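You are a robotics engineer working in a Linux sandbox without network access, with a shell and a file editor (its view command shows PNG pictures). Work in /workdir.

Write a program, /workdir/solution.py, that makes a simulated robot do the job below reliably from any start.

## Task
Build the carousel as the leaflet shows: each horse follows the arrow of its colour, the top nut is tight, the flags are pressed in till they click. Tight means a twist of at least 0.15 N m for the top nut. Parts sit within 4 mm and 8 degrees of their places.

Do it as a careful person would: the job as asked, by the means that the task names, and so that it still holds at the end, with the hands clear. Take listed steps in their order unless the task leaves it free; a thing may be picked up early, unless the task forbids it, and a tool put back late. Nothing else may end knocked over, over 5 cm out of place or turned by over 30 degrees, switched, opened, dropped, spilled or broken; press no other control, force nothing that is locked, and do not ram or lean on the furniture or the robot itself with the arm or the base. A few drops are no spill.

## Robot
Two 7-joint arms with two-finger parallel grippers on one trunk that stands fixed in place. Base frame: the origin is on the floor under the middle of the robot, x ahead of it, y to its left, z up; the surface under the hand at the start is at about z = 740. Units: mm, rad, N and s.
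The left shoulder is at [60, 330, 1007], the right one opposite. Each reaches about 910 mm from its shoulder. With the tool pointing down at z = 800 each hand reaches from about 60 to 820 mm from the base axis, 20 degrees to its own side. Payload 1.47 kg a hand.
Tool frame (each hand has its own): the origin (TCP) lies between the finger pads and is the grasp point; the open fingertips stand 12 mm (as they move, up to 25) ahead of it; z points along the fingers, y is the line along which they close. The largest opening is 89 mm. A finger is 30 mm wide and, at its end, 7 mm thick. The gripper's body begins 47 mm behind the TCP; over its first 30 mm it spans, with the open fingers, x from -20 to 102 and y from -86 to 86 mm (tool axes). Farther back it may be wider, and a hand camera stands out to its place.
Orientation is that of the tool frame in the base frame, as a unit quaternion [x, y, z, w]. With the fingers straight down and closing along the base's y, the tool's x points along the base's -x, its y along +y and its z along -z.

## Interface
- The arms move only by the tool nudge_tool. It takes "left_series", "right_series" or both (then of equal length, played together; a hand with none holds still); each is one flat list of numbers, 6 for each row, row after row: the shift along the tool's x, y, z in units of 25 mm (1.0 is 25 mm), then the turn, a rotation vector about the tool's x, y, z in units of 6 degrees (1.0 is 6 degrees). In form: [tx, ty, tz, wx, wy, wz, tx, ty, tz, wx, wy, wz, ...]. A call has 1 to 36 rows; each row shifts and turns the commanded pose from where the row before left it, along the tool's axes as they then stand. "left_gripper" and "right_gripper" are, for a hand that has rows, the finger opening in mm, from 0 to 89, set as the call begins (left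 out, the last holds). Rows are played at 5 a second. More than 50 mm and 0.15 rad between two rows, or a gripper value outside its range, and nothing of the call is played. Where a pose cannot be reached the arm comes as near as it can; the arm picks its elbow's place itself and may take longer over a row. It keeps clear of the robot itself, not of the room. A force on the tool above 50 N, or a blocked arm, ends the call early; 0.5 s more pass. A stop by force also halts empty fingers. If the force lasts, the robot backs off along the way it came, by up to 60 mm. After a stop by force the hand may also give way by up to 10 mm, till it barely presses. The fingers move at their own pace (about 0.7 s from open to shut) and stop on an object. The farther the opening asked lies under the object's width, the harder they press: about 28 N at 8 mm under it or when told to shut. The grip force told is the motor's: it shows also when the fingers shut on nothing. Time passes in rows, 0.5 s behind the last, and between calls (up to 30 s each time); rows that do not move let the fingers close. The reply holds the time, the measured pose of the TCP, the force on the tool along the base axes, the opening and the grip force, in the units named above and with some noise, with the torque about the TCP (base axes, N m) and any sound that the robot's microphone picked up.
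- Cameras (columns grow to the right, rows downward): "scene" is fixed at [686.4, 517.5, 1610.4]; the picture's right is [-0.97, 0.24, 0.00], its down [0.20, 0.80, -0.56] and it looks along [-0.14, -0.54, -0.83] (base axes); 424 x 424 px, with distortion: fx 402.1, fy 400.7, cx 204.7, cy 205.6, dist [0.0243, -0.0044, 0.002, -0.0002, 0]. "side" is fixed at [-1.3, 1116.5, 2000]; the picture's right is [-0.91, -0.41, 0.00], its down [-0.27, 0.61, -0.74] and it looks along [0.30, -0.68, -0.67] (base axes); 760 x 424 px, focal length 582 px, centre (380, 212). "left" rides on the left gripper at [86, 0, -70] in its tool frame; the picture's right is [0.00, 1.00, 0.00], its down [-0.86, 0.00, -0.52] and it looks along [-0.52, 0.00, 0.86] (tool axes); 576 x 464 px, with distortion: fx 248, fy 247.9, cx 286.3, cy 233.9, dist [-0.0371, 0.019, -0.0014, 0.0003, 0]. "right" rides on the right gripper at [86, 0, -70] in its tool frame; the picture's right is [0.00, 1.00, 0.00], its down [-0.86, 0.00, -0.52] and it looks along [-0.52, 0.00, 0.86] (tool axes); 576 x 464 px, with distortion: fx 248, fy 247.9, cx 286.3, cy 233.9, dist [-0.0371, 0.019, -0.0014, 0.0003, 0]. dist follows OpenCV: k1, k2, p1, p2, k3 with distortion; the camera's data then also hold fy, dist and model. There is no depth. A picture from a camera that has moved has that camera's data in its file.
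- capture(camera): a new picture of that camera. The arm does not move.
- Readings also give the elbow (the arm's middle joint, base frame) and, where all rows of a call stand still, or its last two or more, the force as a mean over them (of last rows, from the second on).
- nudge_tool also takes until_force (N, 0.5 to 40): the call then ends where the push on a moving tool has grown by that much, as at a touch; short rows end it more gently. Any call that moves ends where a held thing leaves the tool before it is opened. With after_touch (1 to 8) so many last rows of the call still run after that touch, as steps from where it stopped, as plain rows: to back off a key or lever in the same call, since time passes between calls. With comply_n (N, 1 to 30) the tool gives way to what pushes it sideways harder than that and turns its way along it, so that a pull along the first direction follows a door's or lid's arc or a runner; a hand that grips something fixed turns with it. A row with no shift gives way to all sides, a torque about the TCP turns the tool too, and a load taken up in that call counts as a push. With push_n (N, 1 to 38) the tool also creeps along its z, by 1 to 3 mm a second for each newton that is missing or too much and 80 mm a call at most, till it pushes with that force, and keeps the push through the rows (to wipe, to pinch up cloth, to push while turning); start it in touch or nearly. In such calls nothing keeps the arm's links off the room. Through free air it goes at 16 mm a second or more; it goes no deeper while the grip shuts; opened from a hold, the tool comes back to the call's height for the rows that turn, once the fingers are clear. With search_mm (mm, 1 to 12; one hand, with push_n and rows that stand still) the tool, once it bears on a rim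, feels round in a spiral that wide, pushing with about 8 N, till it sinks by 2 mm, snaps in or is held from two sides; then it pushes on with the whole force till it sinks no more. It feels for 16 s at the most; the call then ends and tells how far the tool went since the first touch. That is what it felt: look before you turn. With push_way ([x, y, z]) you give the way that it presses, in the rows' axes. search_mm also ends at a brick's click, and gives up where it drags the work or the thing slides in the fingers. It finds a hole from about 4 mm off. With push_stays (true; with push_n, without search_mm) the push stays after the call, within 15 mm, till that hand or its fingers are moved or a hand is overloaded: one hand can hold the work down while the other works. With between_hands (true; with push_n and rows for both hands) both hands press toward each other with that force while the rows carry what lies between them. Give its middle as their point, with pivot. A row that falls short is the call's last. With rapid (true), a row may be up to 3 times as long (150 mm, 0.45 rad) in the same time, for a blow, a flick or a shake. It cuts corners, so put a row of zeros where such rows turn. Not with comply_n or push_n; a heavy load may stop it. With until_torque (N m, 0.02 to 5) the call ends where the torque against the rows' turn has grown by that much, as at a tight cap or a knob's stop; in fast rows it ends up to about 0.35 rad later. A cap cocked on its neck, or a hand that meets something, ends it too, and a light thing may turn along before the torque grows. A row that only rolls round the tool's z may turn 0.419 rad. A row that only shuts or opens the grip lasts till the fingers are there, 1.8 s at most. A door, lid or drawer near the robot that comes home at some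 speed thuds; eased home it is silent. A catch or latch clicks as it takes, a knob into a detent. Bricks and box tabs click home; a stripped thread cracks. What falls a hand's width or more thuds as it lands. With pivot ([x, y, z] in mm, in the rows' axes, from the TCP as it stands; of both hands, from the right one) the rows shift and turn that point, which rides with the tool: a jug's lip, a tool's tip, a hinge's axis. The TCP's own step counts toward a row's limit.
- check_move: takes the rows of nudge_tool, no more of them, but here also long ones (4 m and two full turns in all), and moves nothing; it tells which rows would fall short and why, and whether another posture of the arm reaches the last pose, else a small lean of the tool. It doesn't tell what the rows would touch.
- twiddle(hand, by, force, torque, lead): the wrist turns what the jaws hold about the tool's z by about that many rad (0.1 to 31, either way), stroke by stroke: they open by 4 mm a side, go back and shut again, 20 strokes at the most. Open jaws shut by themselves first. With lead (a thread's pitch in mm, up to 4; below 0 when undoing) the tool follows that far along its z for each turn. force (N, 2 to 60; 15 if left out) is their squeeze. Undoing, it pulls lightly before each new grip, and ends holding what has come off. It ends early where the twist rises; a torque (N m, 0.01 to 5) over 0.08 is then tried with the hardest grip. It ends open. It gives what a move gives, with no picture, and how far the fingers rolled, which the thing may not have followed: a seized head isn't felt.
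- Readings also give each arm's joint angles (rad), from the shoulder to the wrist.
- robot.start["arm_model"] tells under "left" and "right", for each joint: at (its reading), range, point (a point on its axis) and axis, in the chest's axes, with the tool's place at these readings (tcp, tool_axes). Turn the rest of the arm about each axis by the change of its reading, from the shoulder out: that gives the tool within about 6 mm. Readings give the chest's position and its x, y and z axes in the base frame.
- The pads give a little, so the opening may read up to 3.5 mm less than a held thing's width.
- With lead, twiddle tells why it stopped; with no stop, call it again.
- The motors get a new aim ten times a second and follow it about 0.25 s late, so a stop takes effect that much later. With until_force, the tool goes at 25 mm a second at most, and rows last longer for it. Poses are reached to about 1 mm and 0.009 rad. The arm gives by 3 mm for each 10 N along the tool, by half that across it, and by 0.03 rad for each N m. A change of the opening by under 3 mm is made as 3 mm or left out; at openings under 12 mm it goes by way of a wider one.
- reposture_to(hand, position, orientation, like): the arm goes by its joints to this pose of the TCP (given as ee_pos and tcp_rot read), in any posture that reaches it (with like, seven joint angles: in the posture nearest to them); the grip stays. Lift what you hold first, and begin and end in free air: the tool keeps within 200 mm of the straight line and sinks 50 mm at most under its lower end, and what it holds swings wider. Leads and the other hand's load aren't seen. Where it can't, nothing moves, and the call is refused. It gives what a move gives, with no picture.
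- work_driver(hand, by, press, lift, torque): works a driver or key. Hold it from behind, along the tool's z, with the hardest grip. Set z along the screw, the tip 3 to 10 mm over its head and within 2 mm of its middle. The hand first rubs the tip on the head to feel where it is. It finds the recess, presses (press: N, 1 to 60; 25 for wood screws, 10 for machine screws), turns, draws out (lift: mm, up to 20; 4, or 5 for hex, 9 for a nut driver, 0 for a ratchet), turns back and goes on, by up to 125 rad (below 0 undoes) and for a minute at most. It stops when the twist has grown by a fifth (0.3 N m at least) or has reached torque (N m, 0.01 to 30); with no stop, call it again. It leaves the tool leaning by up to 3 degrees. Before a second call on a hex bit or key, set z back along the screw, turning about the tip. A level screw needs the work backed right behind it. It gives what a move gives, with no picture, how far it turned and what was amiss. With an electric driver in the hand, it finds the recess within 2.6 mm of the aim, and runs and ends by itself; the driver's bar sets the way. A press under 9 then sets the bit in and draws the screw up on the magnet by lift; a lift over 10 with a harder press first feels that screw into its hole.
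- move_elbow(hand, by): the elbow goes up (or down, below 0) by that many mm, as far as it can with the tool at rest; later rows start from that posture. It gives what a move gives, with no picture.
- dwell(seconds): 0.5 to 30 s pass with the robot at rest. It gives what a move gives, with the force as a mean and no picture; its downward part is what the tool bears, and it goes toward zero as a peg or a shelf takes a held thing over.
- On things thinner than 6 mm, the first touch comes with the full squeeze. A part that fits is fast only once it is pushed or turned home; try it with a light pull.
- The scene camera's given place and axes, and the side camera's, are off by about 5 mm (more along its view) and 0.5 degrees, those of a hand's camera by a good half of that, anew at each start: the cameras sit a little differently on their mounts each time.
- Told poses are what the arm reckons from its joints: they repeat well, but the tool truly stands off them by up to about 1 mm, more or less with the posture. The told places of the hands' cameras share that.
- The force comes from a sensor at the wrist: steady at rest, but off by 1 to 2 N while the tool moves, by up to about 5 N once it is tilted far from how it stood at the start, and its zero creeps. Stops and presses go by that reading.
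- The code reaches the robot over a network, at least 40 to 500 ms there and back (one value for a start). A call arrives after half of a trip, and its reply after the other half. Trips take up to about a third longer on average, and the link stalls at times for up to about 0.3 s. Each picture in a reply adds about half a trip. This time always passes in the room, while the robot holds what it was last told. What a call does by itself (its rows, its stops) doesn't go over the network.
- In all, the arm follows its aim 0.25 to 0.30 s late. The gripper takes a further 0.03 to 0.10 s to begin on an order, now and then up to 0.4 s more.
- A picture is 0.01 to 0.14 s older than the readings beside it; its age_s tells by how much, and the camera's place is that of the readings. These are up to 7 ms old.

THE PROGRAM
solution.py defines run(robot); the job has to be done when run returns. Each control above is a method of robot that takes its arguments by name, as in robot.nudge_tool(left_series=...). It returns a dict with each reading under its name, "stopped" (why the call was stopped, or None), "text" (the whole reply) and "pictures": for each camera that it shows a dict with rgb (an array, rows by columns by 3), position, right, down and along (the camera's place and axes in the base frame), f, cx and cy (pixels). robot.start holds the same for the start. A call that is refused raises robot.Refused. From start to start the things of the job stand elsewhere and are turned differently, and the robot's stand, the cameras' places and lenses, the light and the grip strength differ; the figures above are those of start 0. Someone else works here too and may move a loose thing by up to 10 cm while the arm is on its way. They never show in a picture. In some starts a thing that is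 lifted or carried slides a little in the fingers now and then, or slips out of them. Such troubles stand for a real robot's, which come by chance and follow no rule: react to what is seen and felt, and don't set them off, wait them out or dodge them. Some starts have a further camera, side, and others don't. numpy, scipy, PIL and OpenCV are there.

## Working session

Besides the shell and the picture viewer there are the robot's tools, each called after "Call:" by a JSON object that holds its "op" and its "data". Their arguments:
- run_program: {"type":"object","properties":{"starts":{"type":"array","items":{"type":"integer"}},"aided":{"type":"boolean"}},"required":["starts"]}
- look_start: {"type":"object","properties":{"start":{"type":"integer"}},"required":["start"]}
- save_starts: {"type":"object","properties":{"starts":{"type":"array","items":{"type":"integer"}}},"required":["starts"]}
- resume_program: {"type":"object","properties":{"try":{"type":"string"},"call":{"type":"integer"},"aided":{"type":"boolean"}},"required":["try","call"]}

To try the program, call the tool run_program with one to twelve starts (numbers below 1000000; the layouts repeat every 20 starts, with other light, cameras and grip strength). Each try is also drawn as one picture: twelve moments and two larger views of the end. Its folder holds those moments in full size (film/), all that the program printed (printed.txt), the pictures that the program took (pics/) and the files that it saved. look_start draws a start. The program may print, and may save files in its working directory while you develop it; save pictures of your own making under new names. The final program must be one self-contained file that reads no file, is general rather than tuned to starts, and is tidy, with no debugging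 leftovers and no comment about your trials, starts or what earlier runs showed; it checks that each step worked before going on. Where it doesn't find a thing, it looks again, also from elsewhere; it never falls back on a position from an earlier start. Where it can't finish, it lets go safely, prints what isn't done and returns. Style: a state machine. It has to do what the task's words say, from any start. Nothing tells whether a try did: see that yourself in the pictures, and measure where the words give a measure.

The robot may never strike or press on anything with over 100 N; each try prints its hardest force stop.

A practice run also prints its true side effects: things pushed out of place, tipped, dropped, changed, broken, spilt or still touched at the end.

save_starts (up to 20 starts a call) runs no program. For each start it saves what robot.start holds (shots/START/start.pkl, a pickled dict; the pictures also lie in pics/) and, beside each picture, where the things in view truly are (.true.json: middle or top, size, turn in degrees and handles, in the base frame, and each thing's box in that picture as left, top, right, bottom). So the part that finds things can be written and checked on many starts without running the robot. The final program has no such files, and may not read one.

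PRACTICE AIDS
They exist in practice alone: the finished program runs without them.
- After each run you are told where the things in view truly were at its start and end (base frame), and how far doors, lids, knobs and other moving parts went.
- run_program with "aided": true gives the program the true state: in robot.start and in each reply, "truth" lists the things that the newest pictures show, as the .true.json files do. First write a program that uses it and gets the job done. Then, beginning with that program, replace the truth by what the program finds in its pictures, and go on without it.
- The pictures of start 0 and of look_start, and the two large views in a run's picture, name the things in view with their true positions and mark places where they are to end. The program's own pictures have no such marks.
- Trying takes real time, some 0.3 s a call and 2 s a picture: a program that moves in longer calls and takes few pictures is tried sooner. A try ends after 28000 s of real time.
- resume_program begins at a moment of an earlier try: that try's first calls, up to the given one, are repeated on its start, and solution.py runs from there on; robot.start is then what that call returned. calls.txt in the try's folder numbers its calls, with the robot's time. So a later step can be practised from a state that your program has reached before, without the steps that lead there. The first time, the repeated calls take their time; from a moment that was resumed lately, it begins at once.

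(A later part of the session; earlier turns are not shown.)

```bash
cd /workdir && cat src/a_vision2.py src/b_arm.py
```

```text
# ---------------------------------------------------------------- finding a part that has fallen

UNSEEN = 0.35


def disk(size):
    return cv2.getStructuringElement(cv2.MORPH_ELLIPSE, (int(size) | 1,) * 2)


def standing_out(image, size):
    """What is left of a map without its areas wider than size."""
    return image - cv2.morphologyEx(cv2.blur(image, (3, 3)), cv2.MORPH_OPEN, disk(size))


class Hull:
    """Finds a part in any attitude, by how much of its colours it explains in several views.

    Poses are handled in swarms: their turns, and the places of the part's middle."""

    def __init__(self, part, known):
        self.part, self.known, self.sights = part, known, []
        self.random = np.random.default_rng(0)
        self.middle = np.concatenate([points for _, points in part.solid]).mean(0)
        self.samples = [self.random.permutation(points) - self.middle for _, points in part.solid]

    def add(self, view, place):
        """Takes in a view of a place, but for what the fingers and the known parts may hide in it."""
        hidden = view.maps["dark"]
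        for other, pose in self.known:
            for colour, points in other.solid:
                mask = np.zeros_like(hidden)
                columns, rows = np.clip(view.project(apply(pose, points)), 0, np.array(mask.shape[::-1]) - 1).T
                mask[rows.astype(int), columns.astype(int)] = 1
                hidden = np.maximum(hidden, cv2.dilate(mask, disk(7)) * cv2.dilate(view.maps[colour], disk(5)))
        scale, images = view.focal[0] / np.linalg.norm(view.eye - place), []
        for colour, _ in self.part.solid:
            image = view.maps[colour]
            if colour == "stripe":
                image = image * cv2.dilate(cv2.erode(view.maps["red"], disk(3)), disk(0.6 * self.part.radius * scale + 6))
            elif colour == "gold" and self.part.slender:
                image = ramp(standing_out(view.maps["warmth"], 15 * scale), 0.03, 0.2)
            elif self.part.slender:
                image = standing_out(image, 36 * scale)
            images.append(((image - UNSEEN) * (1 - hidden)).astype(np.float32))
        self.sights.append((view, images))

    def shown(self, turns, middles, blur, count):
        """For each colour and view: the view, the pixels of that many points and their evidence."""
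        for group, samples in enumerate(self.samples):
            points = middles[:, None] + samples[:count] @ turns.as_matrix().transpose(0, 2, 1)
            for view, images in self.sights:
                pixels = view.project(points)
                values = view.sample(cv2.GaussianBlur(images[group], (0, 0), blur), pixels)
                yield view, pixels, np.where(points[..., 2] > TABLE - 2, values, -UNSEEN)

    def share(self, turns, middles, blur, count=50):
        """For each pose: how well the views show its points in their colours, from 0 to 1."""
        means = [values.mean(1) + UNSEEN for _, _, values in self.shown(turns, middles, blur, count)]
        means = np.reshape(means, (len(self.samples), len(self.sights), -1)).mean(1)
        return np.prod(np.maximum(means, 1e-3), axis=0) ** (1 / len(means))

    def area(self, turns, middles, blur):
        """For each pose: the evidence summed over its silhouettes, each small cell of them counted once."""
        total = np.zeros(len(middles))
        for view, pixels, values in self.shown(turns, middles, blur, 400):
            sizes = view.focal[0] * self.part.grain / ((middles - view.eye) @ view.camera[:3, 2])
            cells = ((pixels - pixels[:, :1]) / sizes[:, None, None] + 0.5) // 1 % 48 @ [1, 48]
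            cells = cells.astype(int) + 48 * 48 * np.arange(len(middles))[:, None]
            total += np.sum(values / np.bincount(cells.ravel())[cells], axis=1)
        return total

    def anneal(self, rate, turns, middles, steps, brood):
        """Lets the best poses breed, in ever smaller steps. Gives the best rating and the last parents."""
        swing = np.r_[[2.4 / max(self.part.height, 2 * self.part.radius)] * 2, 0.16]
        for step in steps:
            parents = self.random.integers(len(middles), size=brood)
            sizes = step * self.random.uniform(0.1, 1, (brood, 1))
            turns = turns[parents] * Rotation.from_rotvec(self.random.normal(size=(brood, 3)) * sizes * swing)
            middles = middles[parents] + self.random.normal(size=(brood, 3)) * sizes
            values = rate(turns, middles, 0.3 + 0.3 * step)
            best = np.argsort(-values)[:brood // 25]
            turns, middles = turns[best], middles[best]
        return values.max(), turns, middles

    def best(self, guesses):
        """The best pose about these (turn, middle), whatever their roll, after its share."""
        rolls = Rotation.from_rotvec(np.linspace(0, 2 * np.pi, 25)[:, None] * UP)
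        found = []
        for turn, middle in guesses:
            middles = np.tile(middle, (len(rolls), 1))
            kept = np.argsort(-self.area(turn * rolls, middles, 1.2))[:8]
            found.append(self.anneal(self.area, (turn * rolls)[kept], middles[kept], (3, 2.5, 2, 1.5, 1), 200))
        _, turns, middles = max(found, key=lambda item: item[0] * (item[1][0].apply(UP)[2] > -0.75))
        _, turns, middles = self.anneal(self.area, turns, middles, np.geomspace(1.5, 0.4, 6), 200)
        pose = frame(middles.mean(0))
        pose[:3, :3] = turns[0].as_matrix()
        return float(self.share(turns, middles, 0.5, 400).mean()), pose @ frame(-self.middle)

    def refine(self, pose, either_end=False):
        turn, middle = Rotation.from_matrix(pose[:3, :3]), apply(pose, self.middle)
        flips = (0, 180) if either_end else (0,)
        return self.best([(turn * Rotation.from_euler("x", flip, degrees=True), middle) for flip in flips])

    def find(self, place):
        """The best pose within some 200 mm of a place, after its share."""
        cells = block((-200, 200), (-200, 200), (0, 140), 4) + np.r_[place[:2], TABLE + 2]
        odds = np.mean([view.sample(images[0], view.project(cells)) for view, images in self.sights], axis=0)
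        odds = np.maximum(odds + 0.2, 1e-3).astype(float) ** 5
        odds *= np.exp(-np.sum((cells - place)[:, :2] ** 2, axis=1) / 130 ** 2)
        angles = self.random.uniform((0, -25, 0), (360, 125, 360), (40000, 3))
        turns = Rotation.from_euler("ZYZ", np.maximum(angles, 0), degrees=True)
        inner = self.random.choice(self.samples[0], len(turns))
        middles = self.random.choice(cells, len(turns), p=odds / odds.sum()) - turns.apply(inner)
        values, axes, found = self.share(turns, middles, 2.0, 25), turns.apply(UP), []
        for _ in range(14):
            lead = np.argmax(values)
            alike = (np.linalg.norm(middles - middles[lead], axis=1) < 30) & (axes @ axes[lead] > 0.7)
            best = np.argsort(-values * alike)[:12]
            found.append(self.anneal(self.share, turns[best], middles[best], (5, 3.5, 2.5), 500))
            values[alike] = 0
        found.sort(key=lambda item: -item[0])
        return self.best([(turns[0], middles[0]) for _, turns, middles in found[:5]])


# ---------------------------------------------------------------- the arms

FINGERS, PALM = 24.7, 47.0
CRUISE, SPAN = 1000.0, 645.0


class Trouble(Exception):
    """Something that the job cannot go on from."""


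class Slipped(Exception):
    """The part has left the fingers."""


def upright(position, facing):
    """The tool pointing straight down, with its camera toward that bearing."""
    return frame(position, facing) @ np.diag([1.0, -1.0, -1.0, 1.0])


class Link:
    """Calls the robot and keeps its newest readings."""

    def __init__(self, robot):
        self.robot, self.readings = robot, dict(robot.start)

    def call(self, control, **arguments):
        reply = getattr(self.robot, control)(**arguments)
        self.readings.update(reply)
        return reply


class Arm:
    """One arm with its gripper and camera. aim is the pose that it was last told."""

    def __init__(self, link, side):
        self.link, self.side, self.outward = link, side, 1 if side == "left" else -1
        start = link.robot.start
        model, chest = start["arm_model"][side], np.array(start["chest position"])
        self.zero, self.limits = np.array(model["at"]), np.array(model["range"])
        self.pivots, self.axes = np.array(model["point"]) + chest, np.array(model["axis"])
        self.axes /= np.linalg.norm(self.axes, axis=1, keepdims=True)
        self.tool = frame(np.array(model["tcp"]) + chest)
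        self.tool[:3, :3] = Rotation.from_matrix(np.array(model["tool_axes"]).T).as_matrix()
        self.wrist = np.sign(self.axes[6] @ self.tool[:3, 2])
        self.mount, self.cast, self.offset = np.zeros(6), np.zeros(2), np.zeros(3)
        self.aim, self.home = self.pose, upright((400, 300 * self.outward, CRUISE), 90 * self.outward)
        picture = start["pictures"][side]
        self.lever = (picture["position"] - self.aim[:3, 3]) @ camera_axes(picture)

    def reading(self, name):
        return np.array(self.link.readings[f"{self.side}_{name}"], float)

    @property
    def pose(self):
        pose = frame(self.reading("ee_pos") - self.offset)
        pose[:3, :3] = Rotation.from_quat(self.reading("tcp_rot")).as_matrix()
        return pose

    def look(self):
        """A new view. The camera is placed by the tool's readings, so that the two always agree."""
        picture = self.link.call("capture", camera=self.side)["pictures"][self.side]
        position = self.pose[:3, 3] + camera_axes(picture) @ self.lever
        return View({**picture, "position": position}, self.mount, self.cast)

    def forward(self, joints):
        """The tool's pose and the elbow's place at these joint angles."""
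        chain = np.eye(4)
        turns = Rotation.from_rotvec(self.axes * (joints - self.zero)[:, None]).as_matrix()
        for index, (turn, pivot) in enumerate(zip(turns, self.pivots)):
            if index == 3:
                elbow = apply(chain, pivot)
            joint = frame(pivot - turn @ pivot)
            joint[:3, :3] = turn
            chain = chain @ joint
        return chain @ self.tool, elbow

    def posture(self, pose, near=None):
        """Joint angles that reach a pose with the elbow up and hardly swung aside, or None."""
        shoulder = self.pivots[0]
        heading = bearing(pose[:3, 3] - shoulder)
        aside = polar(1, heading + 90)

        def errors(joints):
            reached, elbow = self.forward(joints)
            turn = Rotation.from_matrix(reached[:3, :3] @ pose[:3, :3].T).as_rotvec()
            return np.r_[(reached - pose)[:3, 3] / 100, turn, (elbow - shoulder) @ aside / 20000]

        forearm = np.sign(pose[:3, 2] @ aside) * -2.0 if lean_of(pose) > 45 else 0.0
        found = []
        for roll in (-2.0, 2.0):
            seed = [np.radians(heading) * self.axes[0, 2], 0.3, 0, 1.9, forearm, 1.2, roll]
            result = least_squares(errors, seed, bounds=(self.limits + [0.15, -0.15]).T, max_nfev=80)
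            if np.linalg.norm(result.fun[:6]) < 0.003 and result.x[5] > 0.3:
                swing = abs(result.fun[6]) * 20000
                found.append((swing + (0 if near is None else 10 * abs(result.x[6] - near[6])), result.x))
        return min(found, key=lambda item: item[0])[1] if found else None

    def jump(self, pose, near=None):
        """Goes by the joints, through free air. Tells whether it could."""
        joints = self.posture(pose, near)
        if joints is None:
            return False
        try:
            self.link.call("reposture_to", hand=self.side, position=(pose[:3, 3] + self.offset).tolist(),
                           orientation=Rotation.from_matrix(pose[:3, :3]).as_quat().tolist(), like=joints.tolist())
        except self.link.robot.Refused:
            return False
        arrived = not self.link.readings["stopped"]
        self.aim = pose if arrived else self.pose
        return arrived

    def rows(self, poses, pace, spin):
        rows, last = [], self.aim
        for pose in poses:
            turn = Rotation.from_matrix(last[:3, :3].T @ pose[:3, :3]).as_rotvec(degrees=True)
            shift = (pose - last)[:3, 3]
            count = int(np.ceil(max(np.linalg.norm(shift) / pace, np.linalg.norm(turn) / spin, 1) - 1e-6))
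            for index in range(count):
                axes = (last @ turned(turn * index / count))[:3, :3]
                rows.append(np.r_[shift @ axes / 25, turn / 6] / count)
            last = pose
        return rows

    def move(self, *poses, pace=40.0, spin=8.0, opening=None, **options):
        """Goes straight through the poses, pace mm and spin degrees a row. Gives why it stopped, or None."""
        rows, self.aim = self.rows(poses, pace, spin), poses[-1]
        if opening is not None:
            options[f"{self.side}_gripper"] = float(opening)
        for first in range(0, len(rows), 36):
            series = {f"{self.side}_series": np.concatenate(rows[first:first + 36]).tolist()}
            reply = self.link.call("nudge_tool", **series, **options)
            stopped = reply["stopped"] or ("out of reach" if "out of reach" in reply["text"] else None)
            if stopped:
                break
        if stopped or np.linalg.norm((self.pose - self.aim)[:3, 3]) > 4:
            self.aim = self.pose
        if stopped and "left the tool" in stopped:
            raise Slipped
        return stopped

    def press(self, force, rows=5, **options):
        """Pushes with that force where the tool stands. Gives the reply's text."""
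        self.move(*[self.aim] * rows, push_n=force, **options)
        self.aim = self.pose
        return self.link.readings["text"]

    def lift(self, height, **options):
        return self.move(shifted(self.aim, height * UP), **options)

    def grip(self, opening):
        self.move(self.aim, self.aim, opening=opening)
        return float(self.reading("opening"))

    def trim(self, pose, point):
        """Takes out the level error that the joints leave at a point of the tool's frame."""
        for _ in range(2):
            left = apply(pose, point) - apply(self.pose, point)
            if np.hypot(*left[:2]) < 0.4:
                break
            self.move(shifted(self.aim, left * [0.6, 0.6, 0]))

    def roll_room(self, way):
        """How many degrees the wrist can still roll about the tool's z, that way."""
        return np.degrees(self.limits[6, 1] - 0.2 - way * self.wrist * self.reading("joint angles")[6])

    def screw(self, angle, sink=0.0, spin=22.0, **options):
        """Rolls about the tool's z and goes along it by sink. Gives why it stopped, or None."""
        shares = np.linspace(0, 1, int(abs(angle) / spin) + 2)[1:]
        return self.move(*[self.aim @ frame((0, 0, sink * s), angle * s) for s in shares], spin=spin, **options)

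    def roll_to(self, pose):
        """The turn about the vertical that leads to a pose within the wrist's range."""
        joints = self.posture(pose, self.reading("joint angles"))
        short = wrap(yaw_of(pose) - yaw_of(self.aim))
        if joints is None:
            return short
        shoulder = self.pivots[0]
        swing = wrap(bearing(pose[:3, 3] - shoulder) - bearing(self.aim[:3, 3] - shoulder))
        rough = swing - self.wrist * np.degrees(joints[6] - self.reading("joint angles")[6])
        return rough + wrap(short - rough)

    def sweep(self, pose, by=(), **options):
        """Goes to a pose by way of these points, rolling evenly as it goes."""
        corners = np.array([self.aim[:3, 3], *by, pose[:3, 3]])
        lengths = np.r_[0, np.cumsum(np.linalg.norm(np.diff(corners, axis=0), axis=1) + 1e-6)]
        roll = self.roll_to(pose)
        shares = np.linspace(0, 1, int(max(lengths[-1] / 32, abs(roll) / 7.5)) + 2)[1:]
        path = []
        for share in shares:
            point = [np.interp(share * lengths[-1], lengths, column) for column in corners.T]
            path.append(shifted(pose, point - pose[:3, 3], (share - 1) * roll * UP))
        return self.move(*path, **options)

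    def above(self, pose):
        """The nearest pose at cruising height that the arm reaches."""
        out = pose[:2, 3] - self.pivots[0, :2]
        high = pose.copy()
        high[:3, 3] = np.r_[self.pivots[0, :2] + out * min(1, SPAN / np.linalg.norm(out)), CRUISE]
        return high

    def travel(self, pose, opening=None):
        """With an empty hand: up, across by the joints, and down to the pose."""
        if self.aim[2, 3] < CRUISE - 45:
            self.move(self.above(self.aim))
        high = pose if pose[2, 3] >= CRUISE - 45 else self.above(pose)
        if not self.jump(high) and self.sweep(high):
            raise Trouble("a place is out of the arm's reach")
        if high is not pose:
            self.move(pose, opening=opening)

    def look_round(self, place):
        """Views of a place from four sides."""
        shoulder = self.pivots[0]
        ahead = bearing(place - shoulder)
        middle = np.r_[shoulder[:2], 975] + polar(min(apart(place, shoulder) - 8, SPAN - 15), ahead)
        for quarter, tilt in enumerate((15, -10, 0, -10)):
            facing = ahead + (210 + 90 * quarter) * self.outward
            spot = middle + polar(20 + 2 * tilt, facing) + polar(25, facing - 90)
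            self.travel(upright(spot, facing) @ turned((0, -tilt, 0)))
            yield self.look()

    def park(self):
        if apart(self.aim, self.home) > 20:
            self.travel(self.home)
```

```bash
cd /workdir && cat src/c_job.py; cat dev/mk.py dev/tail.py
```

```text
# ---------------------------------------------------------------- the job

State = Enum("State", "CALIBRATE NEXT SURVEY APPROACH GRASP CARRY AIM INSERT TIGHTEN RELEASE CHECK RECOVER FINISH")

TOUCH = 3.5
SNUG, FIRM = 0.18, 0.25
PITCH = 1.25


class Step:
    """A part and its seat on the base.

    mouth is the height at which it first meets its mate, gap the height over that from which it is
    aimed, and facing the camera's bearing against the part's x (None if any will do)."""

    def __init__(self, part, seat, mouth=BASE.ROD, gap=12.0, facing=None):
        self.part, self.seat, self.mouth, self.gap, self.facing = part, seat, mouth, gap, facing
        self.on_rod = facing is None
        self.tries = Counter()

    def count(self, action, limit):
        """Counts a try at an action, and gives up beyond the limit."""
        self.tries[action] += 1
        if self.tries[action] > limit:
            raise Trouble(f"cannot {action} the {self.part.name}")
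        return self.tries[action]


def leaflet(arrows):
    """The steps in the leaflet's order, for these arrows by their angle on the base."""
    ring = (240, 300, 0, 60, 120, 180)
    steps = [Step(COLUMN, frame())]
    for angle in ring:
        colour, way = arrows[angle]
        seat = frame(polar(BASE.RING, angle, -BASE.SOCKET), angle + 90 * way)
        steps.append(Step(HORSES[colour], seat, mouth=0.0, gap=33.0, facing=-90 * way))
    canopy = COLUMN.height + DISC.THICK
    steps += [Step(DISC, frame(COLUMN.height * UP)), Step(ROOF, frame(canopy * UP)),
              Step(NUT, frame((canopy + ROOF.height) * UP))]
    for angle in ring:
        seat = frame(polar(DISC.RING, angle, canopy - FLAG.PEG), -90)
        steps.append(Step(FLAG, seat, mouth=canopy, gap=14.0, facing=180))
    return steps


def spots(centre, reach, z, pitch):
    """Level grid points about a centre, listed block by block."""
    points = grid(reach, int(2 * reach / pitch) + 1) + np.r_[centre[:2], z]
    return points[np.argsort(points[:, :2] // 36 @ [100, 1], kind="stable")]


def sightings(view, part, z, pitch=3.0):
    """Where a view shows a part standing at that height, best first."""
    ahead = view.eye + view.camera[:3, 2] * [120, 120, 0]
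    points = spots(ahead, 260, z, pitch)
    points = points[view.faces(points + 0.5 * part.height * UP)]
    return search(view, part, points, part.least) if len(points) else []


class Job:
    """base is the carousel's pose, marker the part by which it is seen, loose the parts still to fit.
    taken is how the part lay in the tool's frame when it was gripped, and grip how it lies now."""

    def __init__(self, robot):
        self.link = Link(robot)
        self.arms = [Arm(self.link, side) for side in ("right", "left")]
        self.base, self.marker = None, (BASE, frame())
        self.steps, self.loose = None, {}
        self.found = self.taken = self.grip = None

    def run(self, state=State.CALIBRATE):
        try:
            while state is not State.FINISH:
                try:
                    state = getattr(self, state.name.lower())()
                except Slipped:
                    state = State.RECOVER
        except (Trouble, self.link.robot.Refused) as trouble:
            print("Stopped:", trouble)
            self.let_go()
        for arm in self.arms:
            arm.park()
        undone = ["the whole carousel"] if self.steps is None else [step.part.name for step in self.steps]
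        print("Not done: " + ", ".join(undone) if undone else "The carousel is built.")

    # ------------------------------------------------------------ what the states share

    @property
    def step(self):
        return self.steps[0]

    @property
    def board(self):
        return self.base[2, 3] - BASE.HEIGHT

    @property
    def held(self):
        return self.arm.pose @ self.grip

    @property
    def height(self):
        """How far the lower end of the part in hand is over the platform."""
        return (self.held - self.base)[2, 3]

    def use(self, arm):
        for other in self.arms:
            if other is not arm:
                other.park()
        self.arm = arm

    def lookouts(self, attempt):
        """Poses from which the arm in use sees its half of the table; others at each attempt."""
        facing = (180, 240, 120, 0)[attempt % 4]
        for ahead, aside in ((520, 240), (650, 170)):
            middle = np.array([ahead, aside * self.arm.outward, 960])
            yield upright(middle + polar(25, facing), facing)

    def seat(self):
        """Where the part in hand belongs, in the nearest of the turns that are all the same."""
        seat = self.base @ self.step.seat
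        off = yaw_of(self.held) - yaw_of(seat)
        period = self.step.part.period
        return seat @ frame(yaw=off - wrap(off, period) if period else off)

    def tool_for(self, height):
        """The tool's pose that holds the part over its seat, its end at that height over the platform."""
        return shifted(self.seat(), (height - self.step.seat[2, 3]) * UP) @ np.linalg.inv(self.grip)

    def check_hold(self):
        if self.arm.reading("opening") < 2:
            raise Slipped

    def locate(self, view):
        """Measures the carousel's pose anew. Tells whether the view allowed it."""
        part, seat = self.marker
        expected = self.base @ seat
        doubt = (3, 3, 0, 0, 0, 2)
        pose, agreeing = fit(view, part.outline, expected, doubt)
        guesses = [climb([view], part, expected, 12, 15)[1]] + [shifted(expected, shift) for shift in grid(3, 2)]
        if agreeing < 60:
            far = search(view, part, spots(expected[:3, 3], 130, expected[2, 3], 5), part.least)
            guesses += [guess for _, guess in far[:1]]
        for guess in guesses:
            other, count = fit(view, part.outline, guess, doubt)
            if count > 1.1 * agreeing + 5:
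                pose, agreeing = other, count
        if agreeing < 35:
            return False
        turn = wrap(yaw_of(pose) - yaw_of(expected), part.period)
        self.base = frame(pose[:3, 3], yaw_of(expected) + turn) @ np.linalg.inv(seat)
        return True

    def measure_grip(self, view):
        """Measures how the part lies in the fingers, where it may have slid or swung."""
        part, tool = self.step.part, self.arm.pose
        pinch = tool @ frame((0, 0, FINGERS - 12))
        best = 10
        for slide in range(0, 24, 4):
            for swing in (0, -3, 3, -6, 6) if part.slender else (0,):
                guess = pinch @ turned((0, swing, 0)) @ frame((0, 0, slide + 12 - FINGERS)) @ self.taken
                doubt = (1, 1, 1.5 if slide else 0.3, 0.7, 0.7, 0.5 if part.slender else 3 * bool(part.period))
                pose, agreeing = fit(view, part.outline, guess, doubt, pivot=pinch[:3, 3])
                worth = agreeing * (0.88 if slide else 1) * (0.85 if swing else 1)
                if worth > best:
                    best, self.grip = worth, np.linalg.inv(tool) @ pose

    def sight(self, view, near, swing=180):
        """The pose of the step's part at or about a place, or None."""
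        part = self.step.part
        value, pose = climb([view], part, near, 10, swing)
        if value < part.least:
            others = search(view, part, spots(near[:3, 3], 120, near[2, 3], 3), part.least)
            others = [other for _, other in others if apart(other, self.base) > BASE.RADIUS]
            if not others:
                return None
            pose = others[0]
        doubt = (1, 1, 0, 0, 0, 5 * bool(swing)) if part.slender else (2, 2, 0.5, 0, 0, 5 * bool(part.period))
        return fit(view, part.outline, pose, doubt)[0]

    def tool_at(self, pose):
        """The tool's pose for taking the step's part where it stands."""
        part = self.step.part
        if self.step.on_rod:
            facing = -90 * self.arm.outward
            if part is COLUMN:
                facing += wrap(yaw_of(pose) + 7.5 - facing, 15)
        else:
            facing = yaw_of(pose) + self.step.facing
        return upright(apply(pose, (part.lead, 0, part.hold)), facing)

    def hover_at(self, pose):
        """The tool's pose for sighting the step's part; a flag is seen from its broad side."""
        part = self.step.part
        hover = shifted(self.tool_at(pose), (part.height + FINGERS - part.hold + 18) * UP)
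        if part is FLAG:
            ahead = bearing(pose[:3, 3] - self.arm.pivots[0])
            hover = upright(hover[:3, 3], ahead + wrap(yaw_of(pose) + 90 - ahead, 180))
        return hover

    def detour(self, start, end):
        """Points that lead round the carousel's rod instead of over it."""
        axis = self.base[:3, 3]
        radius, begin = 45.0, bearing(start - axis)
        turn = wrap(bearing(end - axis) - begin)
        first, last = (np.degrees(np.arccos(min(1, radius / apart(point, axis)))) for point in (start, end))
        return [np.r_[(axis + polar(radius, begin + np.sign(turn) * angle))[:2], end[2]]
                for angle in np.arange(first, abs(turn) - last, 20)]

    def let_go(self):
        """Sets a part that is still in hand down where it came from, and clears the fingers."""
        arm = self.arm
        if self.grip is not None and arm.reading("opening") > 2:
            home = self.found @ np.linalg.inv(self.grip)
            arm.move(arm.above(arm.aim))
            arm.sweep(arm.above(home))
            arm.move(shifted(home, 60 * UP))
            arm.move(home, pace=5, until_force=TOUCH)
        arm.grip(min(89, arm.reading("opening") + 12))

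    # ------------------------------------------------------------ the states

    def calibrate(self):
        """Each camera circles the base, to find its own seat, the base and the arrows."""
        for _ in range(3):
            self.base = None
            views = [self.circle(arm) for arm in self.arms]
            if all(views):
                break
        else:
            raise Trouble("the views of the base do not agree")
        pose = self.base
        arrows = {angle: BASE.arrow(views[-1], pose, angle) for angle in range(0, 360, 60)}
        front = min((angle for angle in arrows if arrows[angle][0] == "pink"),
                    key=lambda angle: abs(wrap(yaw_of(pose) + angle)), default=0)
        self.base = pose @ frame(yaw=front)
        self.steps = leaflet({angle: arrows[(angle + front) % 360] for angle in arrows})
        return State.NEXT

    def circle(self, arm):
        """Takes four views of the base and fits the arm's camera to them. Gives them if they agree."""
        self.use(arm)
        rough = self.find_base() if self.base is None else self.base
        arm.aim, arm.offset = shifted(arm.aim, arm.offset), np.zeros(3)
        views, poses = [], []
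        for view in arm.look_round(rough[:3, 3]):
            value, pose = climb([view], BASE, rough, 15, 15)
            if value < BASE.least:
                return None
            if not views:
                arm.cast = view.cast_at(apply(pose, arc(66, 0, 0, 175, 10)))
            views.append(view)
            poses.append(fit(view, BASE.outline, pose, (5, 5, 5, 0, 0, 3))[0])
        mount, pose, error = calibrate(views, poses)
        if self.base is None:
            self.base = pose
        offset = (pose - self.base)[:3, 3]
        if error > 0.4 or np.linalg.norm(offset) > 6:
            return None
        arm.mount, arm.offset, arm.aim = mount, offset, shifted(arm.aim, -offset)
        for view in views:
            view.remount(mount, -offset)
        return views

    def find_base(self):
        for attempt in range(3):
            middle = upright((540, 60 * self.arm.outward, 985), 180)
            for pose in ([] if attempt else [middle]) + list(self.lookouts(attempt)):
                self.arm.travel(pose)
                seen = sightings(self.arm.look(), BASE, TABLE + 28, 6)
                if seen:
                    return seen[0][1]
        raise Trouble("the base is not to be seen")

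    def next(self):
        if not self.steps:
            return State.FINISH
        return State.APPROACH if self.loose.get(self.step.part) else State.SURVEY

    def survey(self):
        """Looks the table over for the parts that are still to be fitted."""
        attempt = self.step.count("find", 4) - 1
        views = []
        for arm in sorted(self.arms, key=lambda arm: arm is not self.arm):
            self.use(arm)
            for pose in self.lookouts(attempt):
                arm.travel(pose)
                views.append(arm.look())
        wanted = [step.part for step in self.steps]
        taken, self.loose = [(BASE.RADIUS, self.base)], {}
        for part in (DISC, ROOF, COLUMN, HORSES["pink"], HORSES["teal"], NUT, HORSES["white"], FLAG):
            if part not in wanted:
                continue
            rated = []
            for view in views:
                for _, pose in sightings(view, part, self.board + part.rest):
                    if all(apart(pose, other) > 12 for _, other in rated):
                        middle = pose[:3, 3] + 0.5 * part.height * UP
                        seeing = [view] + [other for other in views if other is not view and other.faces(middle)
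                                           and apart(other.eye, pose) < 260]
                        pose = climb(seeing, part, pose, 3, 180)[1]
                        rated.append((np.mean([score(other, part, pose) for other in seeing]), pose))
            self.loose[part] = []
            for value, pose in sorted(rated, key=lambda item: -item[0]):
                free = all(apart(pose, other) > radius + 0.5 * part.radius for radius, other in taken)
                if free and value > 0.8 * part.least and len(self.loose[part]) < wanted.count(part):
                    self.loose[part].append(pose)
                    taken.append((part.radius, pose))
        return State.NEXT

    def approach(self):
        """Goes over the nearest of the step's parts and sights it from close by."""
        part = self.step.part
        self.loose[part].sort(key=lambda pose: apart(pose, self.base))
        pose = self.loose[part].pop(0)
        self.use(min(self.arms, key=lambda arm: apart(pose, arm.pivots[0])))
        for _ in range(5):
            hover = self.hover_at(pose)
            if apart(hover, self.arm.aim) > 30 or abs(wrap(yaw_of(hover) - yaw_of(self.arm.aim))) > 30:
                self.arm.travel(hover, opening=part.width + 14)
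            else:
                self.arm.sweep(hover)
            pose = self.sight(self.arm.look(), pose)
            if pose is None:
                break
            better = self.hover_at(pose)
            if apart(better, hover) < 5 and abs(wrap(yaw_of(better) - yaw_of(hover))) < 15:
                self.found = pose
                return State.GRASP
        return State.NEXT

    def grasp(self):
        step, arm = self.step, self.arm
        part = step.part
        step.count("take", 8)
< truncated lines 338-343 >
...      arm.move(shifted(tool, (pose - self.found)[:3, 3]))
            if abs(arm.grip(0) - part.width) < min(3.5, part.width - 2):
                self.grip = np.linalg.inv(arm.pose) @ pose
                self.grip[1, 3] = 0
                if not step.on_rod:
                    self.grip[:3, :3] = upright((0, 0, 0), step.facing)[:3, :3].T
                self.taken = self.grip.copy()
                arm.lift(32, pace=8)
                return State.CARRY
            arm.grip(part.width + 14)
        arm.lift(level - arm.aim[2, 3])
        self.loose[part].append(self.found)
        return State.APPROACH

    def carry(self):
        """Brings the part over its seat, clear of all that stands on the way."""
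        step, arm = self.step, self.arm
        step.count("carry", 10)
        tallest = step.seat[2, 3] + step.part.height if not step.on_rod else step.mouth
        for clearance in (15, 10) if step.part is FLAG else (30, 20, 12):
            high = self.tool_for(tallest + clearance) @ frame((-55 * step.on_rod, 0, 0))
            if arm.posture(high) is not None:
                break
        arm.lift((high - arm.aim)[2, 3])
        self.check_hold()
        arm.sweep(high, by=[] if step.on_rod else self.detour(arm.aim[:3, 3], high[:3, 3]))
        if apart(arm.pose, high) > 25:
            return State.CARRY
        before, view = self.base, arm.look()
        self.check_hold()
        if not self.locate(view):
            raise Trouble("the carousel is not to be seen")
        self.measure_grip(view)
        return State.AIM if apart(before, self.base) < 8 else State.CARRY

    def aim(self):
        """Sights the part against its seat from close over it, till a new look changes nothing."""
        step, arm = self.step, self.arm
        for _ in range(3):
            if arm.move(self.tool_for(step.mouth + step.gap), pace=5, until_force=TOUCH):
                return State.CARRY
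            before, view = self.base, arm.look()
            self.check_hold()
            self.locate(view)
            self.measure_grip(view)
            if apart(before, self.base) > 8:
                return State.CARRY
            if np.linalg.norm((self.tool_for(step.mouth + step.gap) - arm.pose)[:3, 3] * [1, 1, 0.3]) < 1.5:
                break
        return State.INSERT

    def insert(self):
        """Lowers the part till it touches. Further tries spiral outward from the aim."""
        step, arm = self.step, self.arm
        part, attempt = step.part, step.count("fit", 12)
        end = {NUT: step.mouth - 5, COLUMN: BASE.ROD + 9 - PALM - self.grip[2, 3]}.get(part, step.seat[2, 3])
        above = shifted(self.tool_for(step.mouth + 3), polar(0.6 * np.sqrt(attempt - 1), 137.5 * attempt))
        if not arm.move(above, pace=5, until_force=TOUCH):
            arm.trim(above, self.grip[:3, 3])
            pace, force = (5, TOUCH) if step.on_rod else (3, 2 * TOUCH)
            arm.lift(end - step.mouth - 6, pace=pace, until_force=force)
        self.check_hold()
        early = self.height - step.mouth
        if early > 2:
            self.taken[2, 3] = self.grip[2, 3] = self.grip[2, 3] + early
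        elif self.gone_home():
            return State.TIGHTEN if part is NUT else State.RELEASE
        arm.lift(step.mouth + step.gap - self.height, pace=10)
        return State.AIM if attempt % 4 else State.CARRY

    def gone_home(self):
        """Tells whether the part has entered its mate. A peg on the rim feels for the hole first."""
        step, arm, touched = self.step, self.arm, self.height
        if step.on_rod:
            return touched < step.mouth - (3 if step.part is NUT else 10)
        if step.part is not FLAG:
            if touched > step.seat[2, 3] + 2:
                arm.press(10, search_mm=3)
            return self.height < 0.5 * step.seat[2, 3]
        told = arm.press(26, search_mm=3)
        if "it sank" in told and "snap" not in told:
            return "snap" in arm.press(34, rows=15) or self.height < touched - 6
        return "snap" in told

    def pin(self, arm):
        """Presses the platform's edge to the mat with the other hand's shut fingers. Gives the way back."""
        angle = yaw_of(self.base) + 60 * round((120 * arm.outward - yaw_of(self.base)) / 60)
        sideways = upright((0, 0, 0), angle + 180) @ turned((0, 72, 0))

        def corner_at(radius, height):
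            return shifted(sideways, self.base[:3, 3] + polar(radius, angle, height) - apply(sideways, (-15, 0, FINGERS)))

        way = [corner_at(190, 130), corner_at(110, 10), corner_at(70.5, 10)]
        arm.grip(6)
        if not arm.jump(way[0]) or arm.move(way[1], pace=25) or arm.move(way[2], pace=5, until_force=4):
            raise Trouble("the other hand does not get to the base")
        arm.move(corner_at(70.5, -8), pace=2, until_force=3)
        arm.press(15, rows=10, push_way=(-UP @ sideways[:3, :3]).tolist(), push_stays=True)
        return way[::-1]

    def draw_up(self, zero):
        """Turns the nut on in short steps. Tells whether it then holds the twist."""
        twist = 0.0
        for _ in range(8):
            if twist > FIRM or self.arm.roll_room(1) < 8:
                break
            self.arm.screw(8, spin=4)
            twist = self.arm.reading("moment")[2] - zero
        return twist > SNUG

    def tighten(self):
        """Runs the nut down in long strokes of the wrist, while the other hand holds the base."""
        arm, helper = self.arm, next(other for other in self.arms if other is not self.arm)
        centre, lowest = apply(self.held, NUT.hold * UP), (self.base @ self.step.seat)[2, 3] + NUT.hold
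        arm.aim, zero = arm.pose, arm.reading("moment")[2]
        way_back = self.pin(helper)
        try:
            for _ in range(16):
                angle = arm.roll_room(1)
                sink = np.clip(centre[2] - lowest, 0, PITCH * angle / 360)
                if arm.screw(angle, sink, until_torque=SNUG) and self.draw_up(zero):
                    return State.RELEASE
                centre[2] -= sink
                arm.grip(NUT.width + 14)
                arm.screw(-arm.roll_room(-1))
                arm.aim = arm.pose
                arm.move(upright(centre, yaw_of(arm.aim)))
                if abs(arm.grip(0) - NUT.width) > 3.5:
                    raise Slipped
            raise Trouble("the top nut does not get tight")
        finally:
            helper.aim = helper.pose
            helper.lift(12, pace=4)
            helper.move(*way_back[1:], pace=20)
            helper.jump(helper.home)

    def release(self):
        part, arm = self.step.part, self.arm
        arm.grip(part.width + 11)
        arm.lift(part.height + FINGERS - part.hold + 25 + (60 if part is COLUMN else 0), pace=15)
        self.grip = None
        return State.CHECK

    def check(self):
        """Looks whether the part sits where it belongs; if in doubt, from another side too."""
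        step, arm = self.step, self.arm
        for attempt in range(3):
            if attempt:
                arm.sweep(arm.above(shifted(arm.aim, 0, 50 * arm.outward * UP)))
            view = arm.look()
            self.locate(view)
            seat = self.base @ step.seat
            value, pose = climb([view], step.part, seat, 6, 12)
            if value > 0.7 * step.part.least and apart(pose, seat) < 4.5:
                break
        else:
            return State.RECOVER
        self.steps.pop(0)
        if step.part is DISC:
            pose = max((fit(view, DISC.outline, guess, (1, 1, 1, 0, 0, 3)) for guess in (seat, pose)),
                       key=lambda result: result[1])[0]
            self.marker = DISC, np.linalg.inv(self.base) @ pose
            for later in self.steps:
                if later.part is FLAG:
                    later.seat = self.marker[1] @ np.linalg.inv(step.seat) @ later.seat
        return State.NEXT

    def recover(self):
        self.grip = None
        self.arm.move(self.arm.above(self.arm.aim))
        self.arm.look()
        raise Trouble(f"the {self.step.part.name} is lost")


def run(robot):
    Job(robot).run()
"""mk.py [final] | [run call] [--stop EXPR] [--extra file]"""
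import sys,glob,pickle,base64
a=sys.argv[1:]; s=''.join(open(f).read() for f in sorted(glob.glob('/workdir/src/*.py')))
if a[:1]!=['final']:
    s+=open('/workdir/dev/tail.py').read()
    if a and not a[0].startswith('--'):
        r=a[0].split('_'); d=glob.glob(f'/workdir/runs/{int(r[0]):03d}_start{r[1] if r[1:] else "*"}')[0]; st=pickle.load(open(d+'/states.pkl','rb')); n=int(a[1])
        s+=f'RESUME = ({n}, "{base64.b64encode(st[max(k for k in st if k<=n)]).decode()}")\n'; print(d)
    if '--stop' in a: s+=f'STOP = lambda name, job: {a[a.index("--stop")+1]}\n'
    if '--extra' in a: s+=open(a[a.index('--extra')+1]).read()
open('/workdir/solution.py','w').write(s); compile(s,'s','exec'); print(len(s.split('\n')),'lines')


# ======== DEV TAIL
import pickle, io, base64, time, traceback
np.set_printoptions(precision=2, suppress=True, linewidth=220)
_LOG = open("log.txt", "w"); _N = [0]; _FITS = []; _SEEN = {}
def log(*a): print(*a, file=_LOG, flush=True)
def P(p): return f"{p[:3,3]} y{yaw_of(p):.1f} l{np.degrees(p[:2,2])}"
_PARTS = {p.name: p for p in (BASE, COLUMN, DISC, ROOF, NUT, FLAG, *HORSES.values())}
_call = Link.call
def _logged(self, control, **k):
    try:
        r = _call(self, control, **k)
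    except Exception as e:
        log("REFUSED", control, e); raise
    _N[0] += 1
    h = k.get("hand") or k.get("camera") or ("left" if "left_series" in k else "right")
    if control == "capture":
        log(f"#{_N[0]} PIC {h}")
        if "truth" in r and JOB[0].steps:
            j = JOB[0]; at = j.arm.pose[:3, 3]
            for t in r["truth"]:
                c = t.get("centre") or t.get("top")
                if apart(c, at) < 45 or t.get("tilt", 0) > 3: log("      T", t["name"], c, t.get("yaw"), t.get("tilt"))
            for t in r["truth"]:
                c = np.array(t.get("centre") or t.get("top")); seen = _SEEN.setdefault(t["name"], [])
                if min([np.linalg.norm(c - o) for o in seen] + [999]) > 12:
                    if _N[0] > 30 and apart(c, at) > 45 and apart(c, j.base) > 80: log("      MOVED", t["name"], c, t.get("yaw"), t.get("tilt"))
                    if c[2] < 830: seen.append(c)
    else:
        R = Rotation.from_quat(r[h + "_tcp_rot"]).as_matrix()
        o = {a: b for a, b in k.items() if not a.endswith("series") and a not in ("hand", "position", "orientation", "like", "push_way")}
        x = [e for e in r["text"].split("\n") if "joints allow" not in e and not e.startswith(("left_", "right_", "chest", "time_s", "stops so", "stopped in", "truth"))]
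        log(f"#{_N[0]} {r['time_s']} {control[:4]} {h[0]} n{len(k.get(h + '_series', [])) // 6}", o or "", r[h + "_ee_pos"], f"b{bearing(R[:, 0]):.1f}", np.degrees(-R[:2, 2]).round(1), "F", r[h + "_contact_force"], "Mz", r[h + "_moment"][2], "op", r[h + "_opening"],
            "q7", r[h + "_joint angles"][6], ("STOP " + r["stopped"][r["stopped"].find("):") + 3:][:60]) if r["stopped"] else "", x or "")
    return r
Link.call = _logged
_fit, _climb = fit, climb
def fit(view, outline, pose, doubt, prior=None, pivot=None):
    p, k = _fit(view, outline, pose, doubt, prior, pivot)
    name = outline.__self__.name
    if traceback.extract_stack(limit=2)[0].name in ("measure_grip", "locate"):
        _TRIED.append((k, name, p, view.camera)); return p, k
    log("   fit", name, k, P(p), "d", (p - pose)[:3, 3]); _FITS.append((_N[0], name, p, view.camera, k))
    return p, k
def climb(views, part, pose, reach, swing):
    v, p = _climb(views, part, pose, reach, swing)
    if traceback.extract_stack(limit=2)[0].name not in ("search", "survey", "locate"):
        log("   climb", part.name, round(v, 2), P(p), "d", (p - pose)[:3, 3]); _FITS.append((_N[0], part.name, p, views[0].camera, -v))
    return v, p
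_TRIED = []
def _multi(fn, get):
    f = getattr(Job, fn)
    def g(self, view, **k):
        _TRIED.clear(); before = get(self); r = f(self, view, **k); p = get(self)
        ks = [t[0] for t in _TRIED]; m = min(_TRIED, key=lambda t: np.abs(t[2] - p).sum())
        extra = f"grip {self.grip[:3,3]} sw {np.degrees(self.grip[:2,2])}" if fn == "measure_grip" else r
        log("  ", fn, m[1], m[0], f"(first {ks[0]} max {max(ks)})", P(p), "d", (p - before)[:3, 3], extra); _FITS.append((_N[0], m[1], p, view.camera, m[0]))
        return r
    setattr(Job, fn, g)
_multi("measure_grip", lambda j: j.held); _multi("locate", lambda j: j.base @ j.marker[1])
class _Pk(pickle.Pickler):
    def persistent_id(s, o):
        if isinstance(o, Part): return "P" + o.name
        if isinstance(o, Link): return "L"
        if isinstance(o, Arm): return "A" + o.side
        if o is Step: return "S"
JOB = [None]; _STATES = {}
def _dump(job, name):
    f = io.BytesIO(); _Pk(f).dump((name, {k: v for k, v in job.__dict__.items() if k != "steps"}, [s.__dict__ for s in job.steps or []], [a.__dict__ for a in job.arms]))
    _STATES[_N[0]] = f.getvalue(); pickle.dump(_STATES, open("states.pkl", "wb")); pickle.dump(_FITS, open("fits.pkl", "wb"))
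def _wrap(name):
    f = getattr(Job, name.lower())
    def g(self):
        _dump(self, name); log(f"== {name} after #{_N[0]}", self.step.part.name if self.steps else "", len(self.steps or []))
        if STOP and self.steps is not None and STOP(name, self): raise SystemExit
        r = f(self)
        if name == "SURVEY":
            for p, l in self.loose.items(): log("   ", p.name, [(round(q[0, 3]), round(q[1, 3]), round(yaw_of(q))) for q in l])
        if name == "CALIBRATE" and self.base is not None:
            log("   ", P(self.base))
            for a in self.arms: log("    cast", a.side, a.cast, "mount", a.mount, "offset", a.offset)
        return r
    setattr(Job, name.lower(), g)
for _s in State:
    if hasattr(Job, _s.name.lower()): _wrap(_s.name)
RESUME = STOP = None
def run(robot):
    t = time.time()
    try:
        if RESUME is None:
            JOB[0] = job = Job(robot); PATCH(job); job.run()
        else:
            _N[0] = RESUME[0]; link = Link(robot); arms = {s: Arm.__new__(Arm) for s in ("right", "left")}
            class U(pickle.Unpickler):
                def persistent_load(s, i): return _PARTS[i[1:]] if i[0] == "P" else link if i == "L" else arms[i[1:]]
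            name, d, steps, ad = U(io.BytesIO(base64.b64decode(RESUME[1]))).load()
            JOB[0] = job = Job.__new__(Job); job.__dict__.update(d); job.steps = []
            for s in steps:
                job.steps.append(Step(s["part"], s["seat"])); job.steps[-1].__dict__.update(s)
            for a in ad: arms[a["side"]].__dict__.update(a)
            PATCH(job)
            job.run(State[name])
    except SystemExit:
        print("dev stop")
    finally:
        pickle.dump(_FITS, open("fits.pkl", "wb")); print("calls", _N[0], "real", round(time.time() - t), "sim", JOB[0].link.readings["time_s"])
def PATCH(job): pass
```

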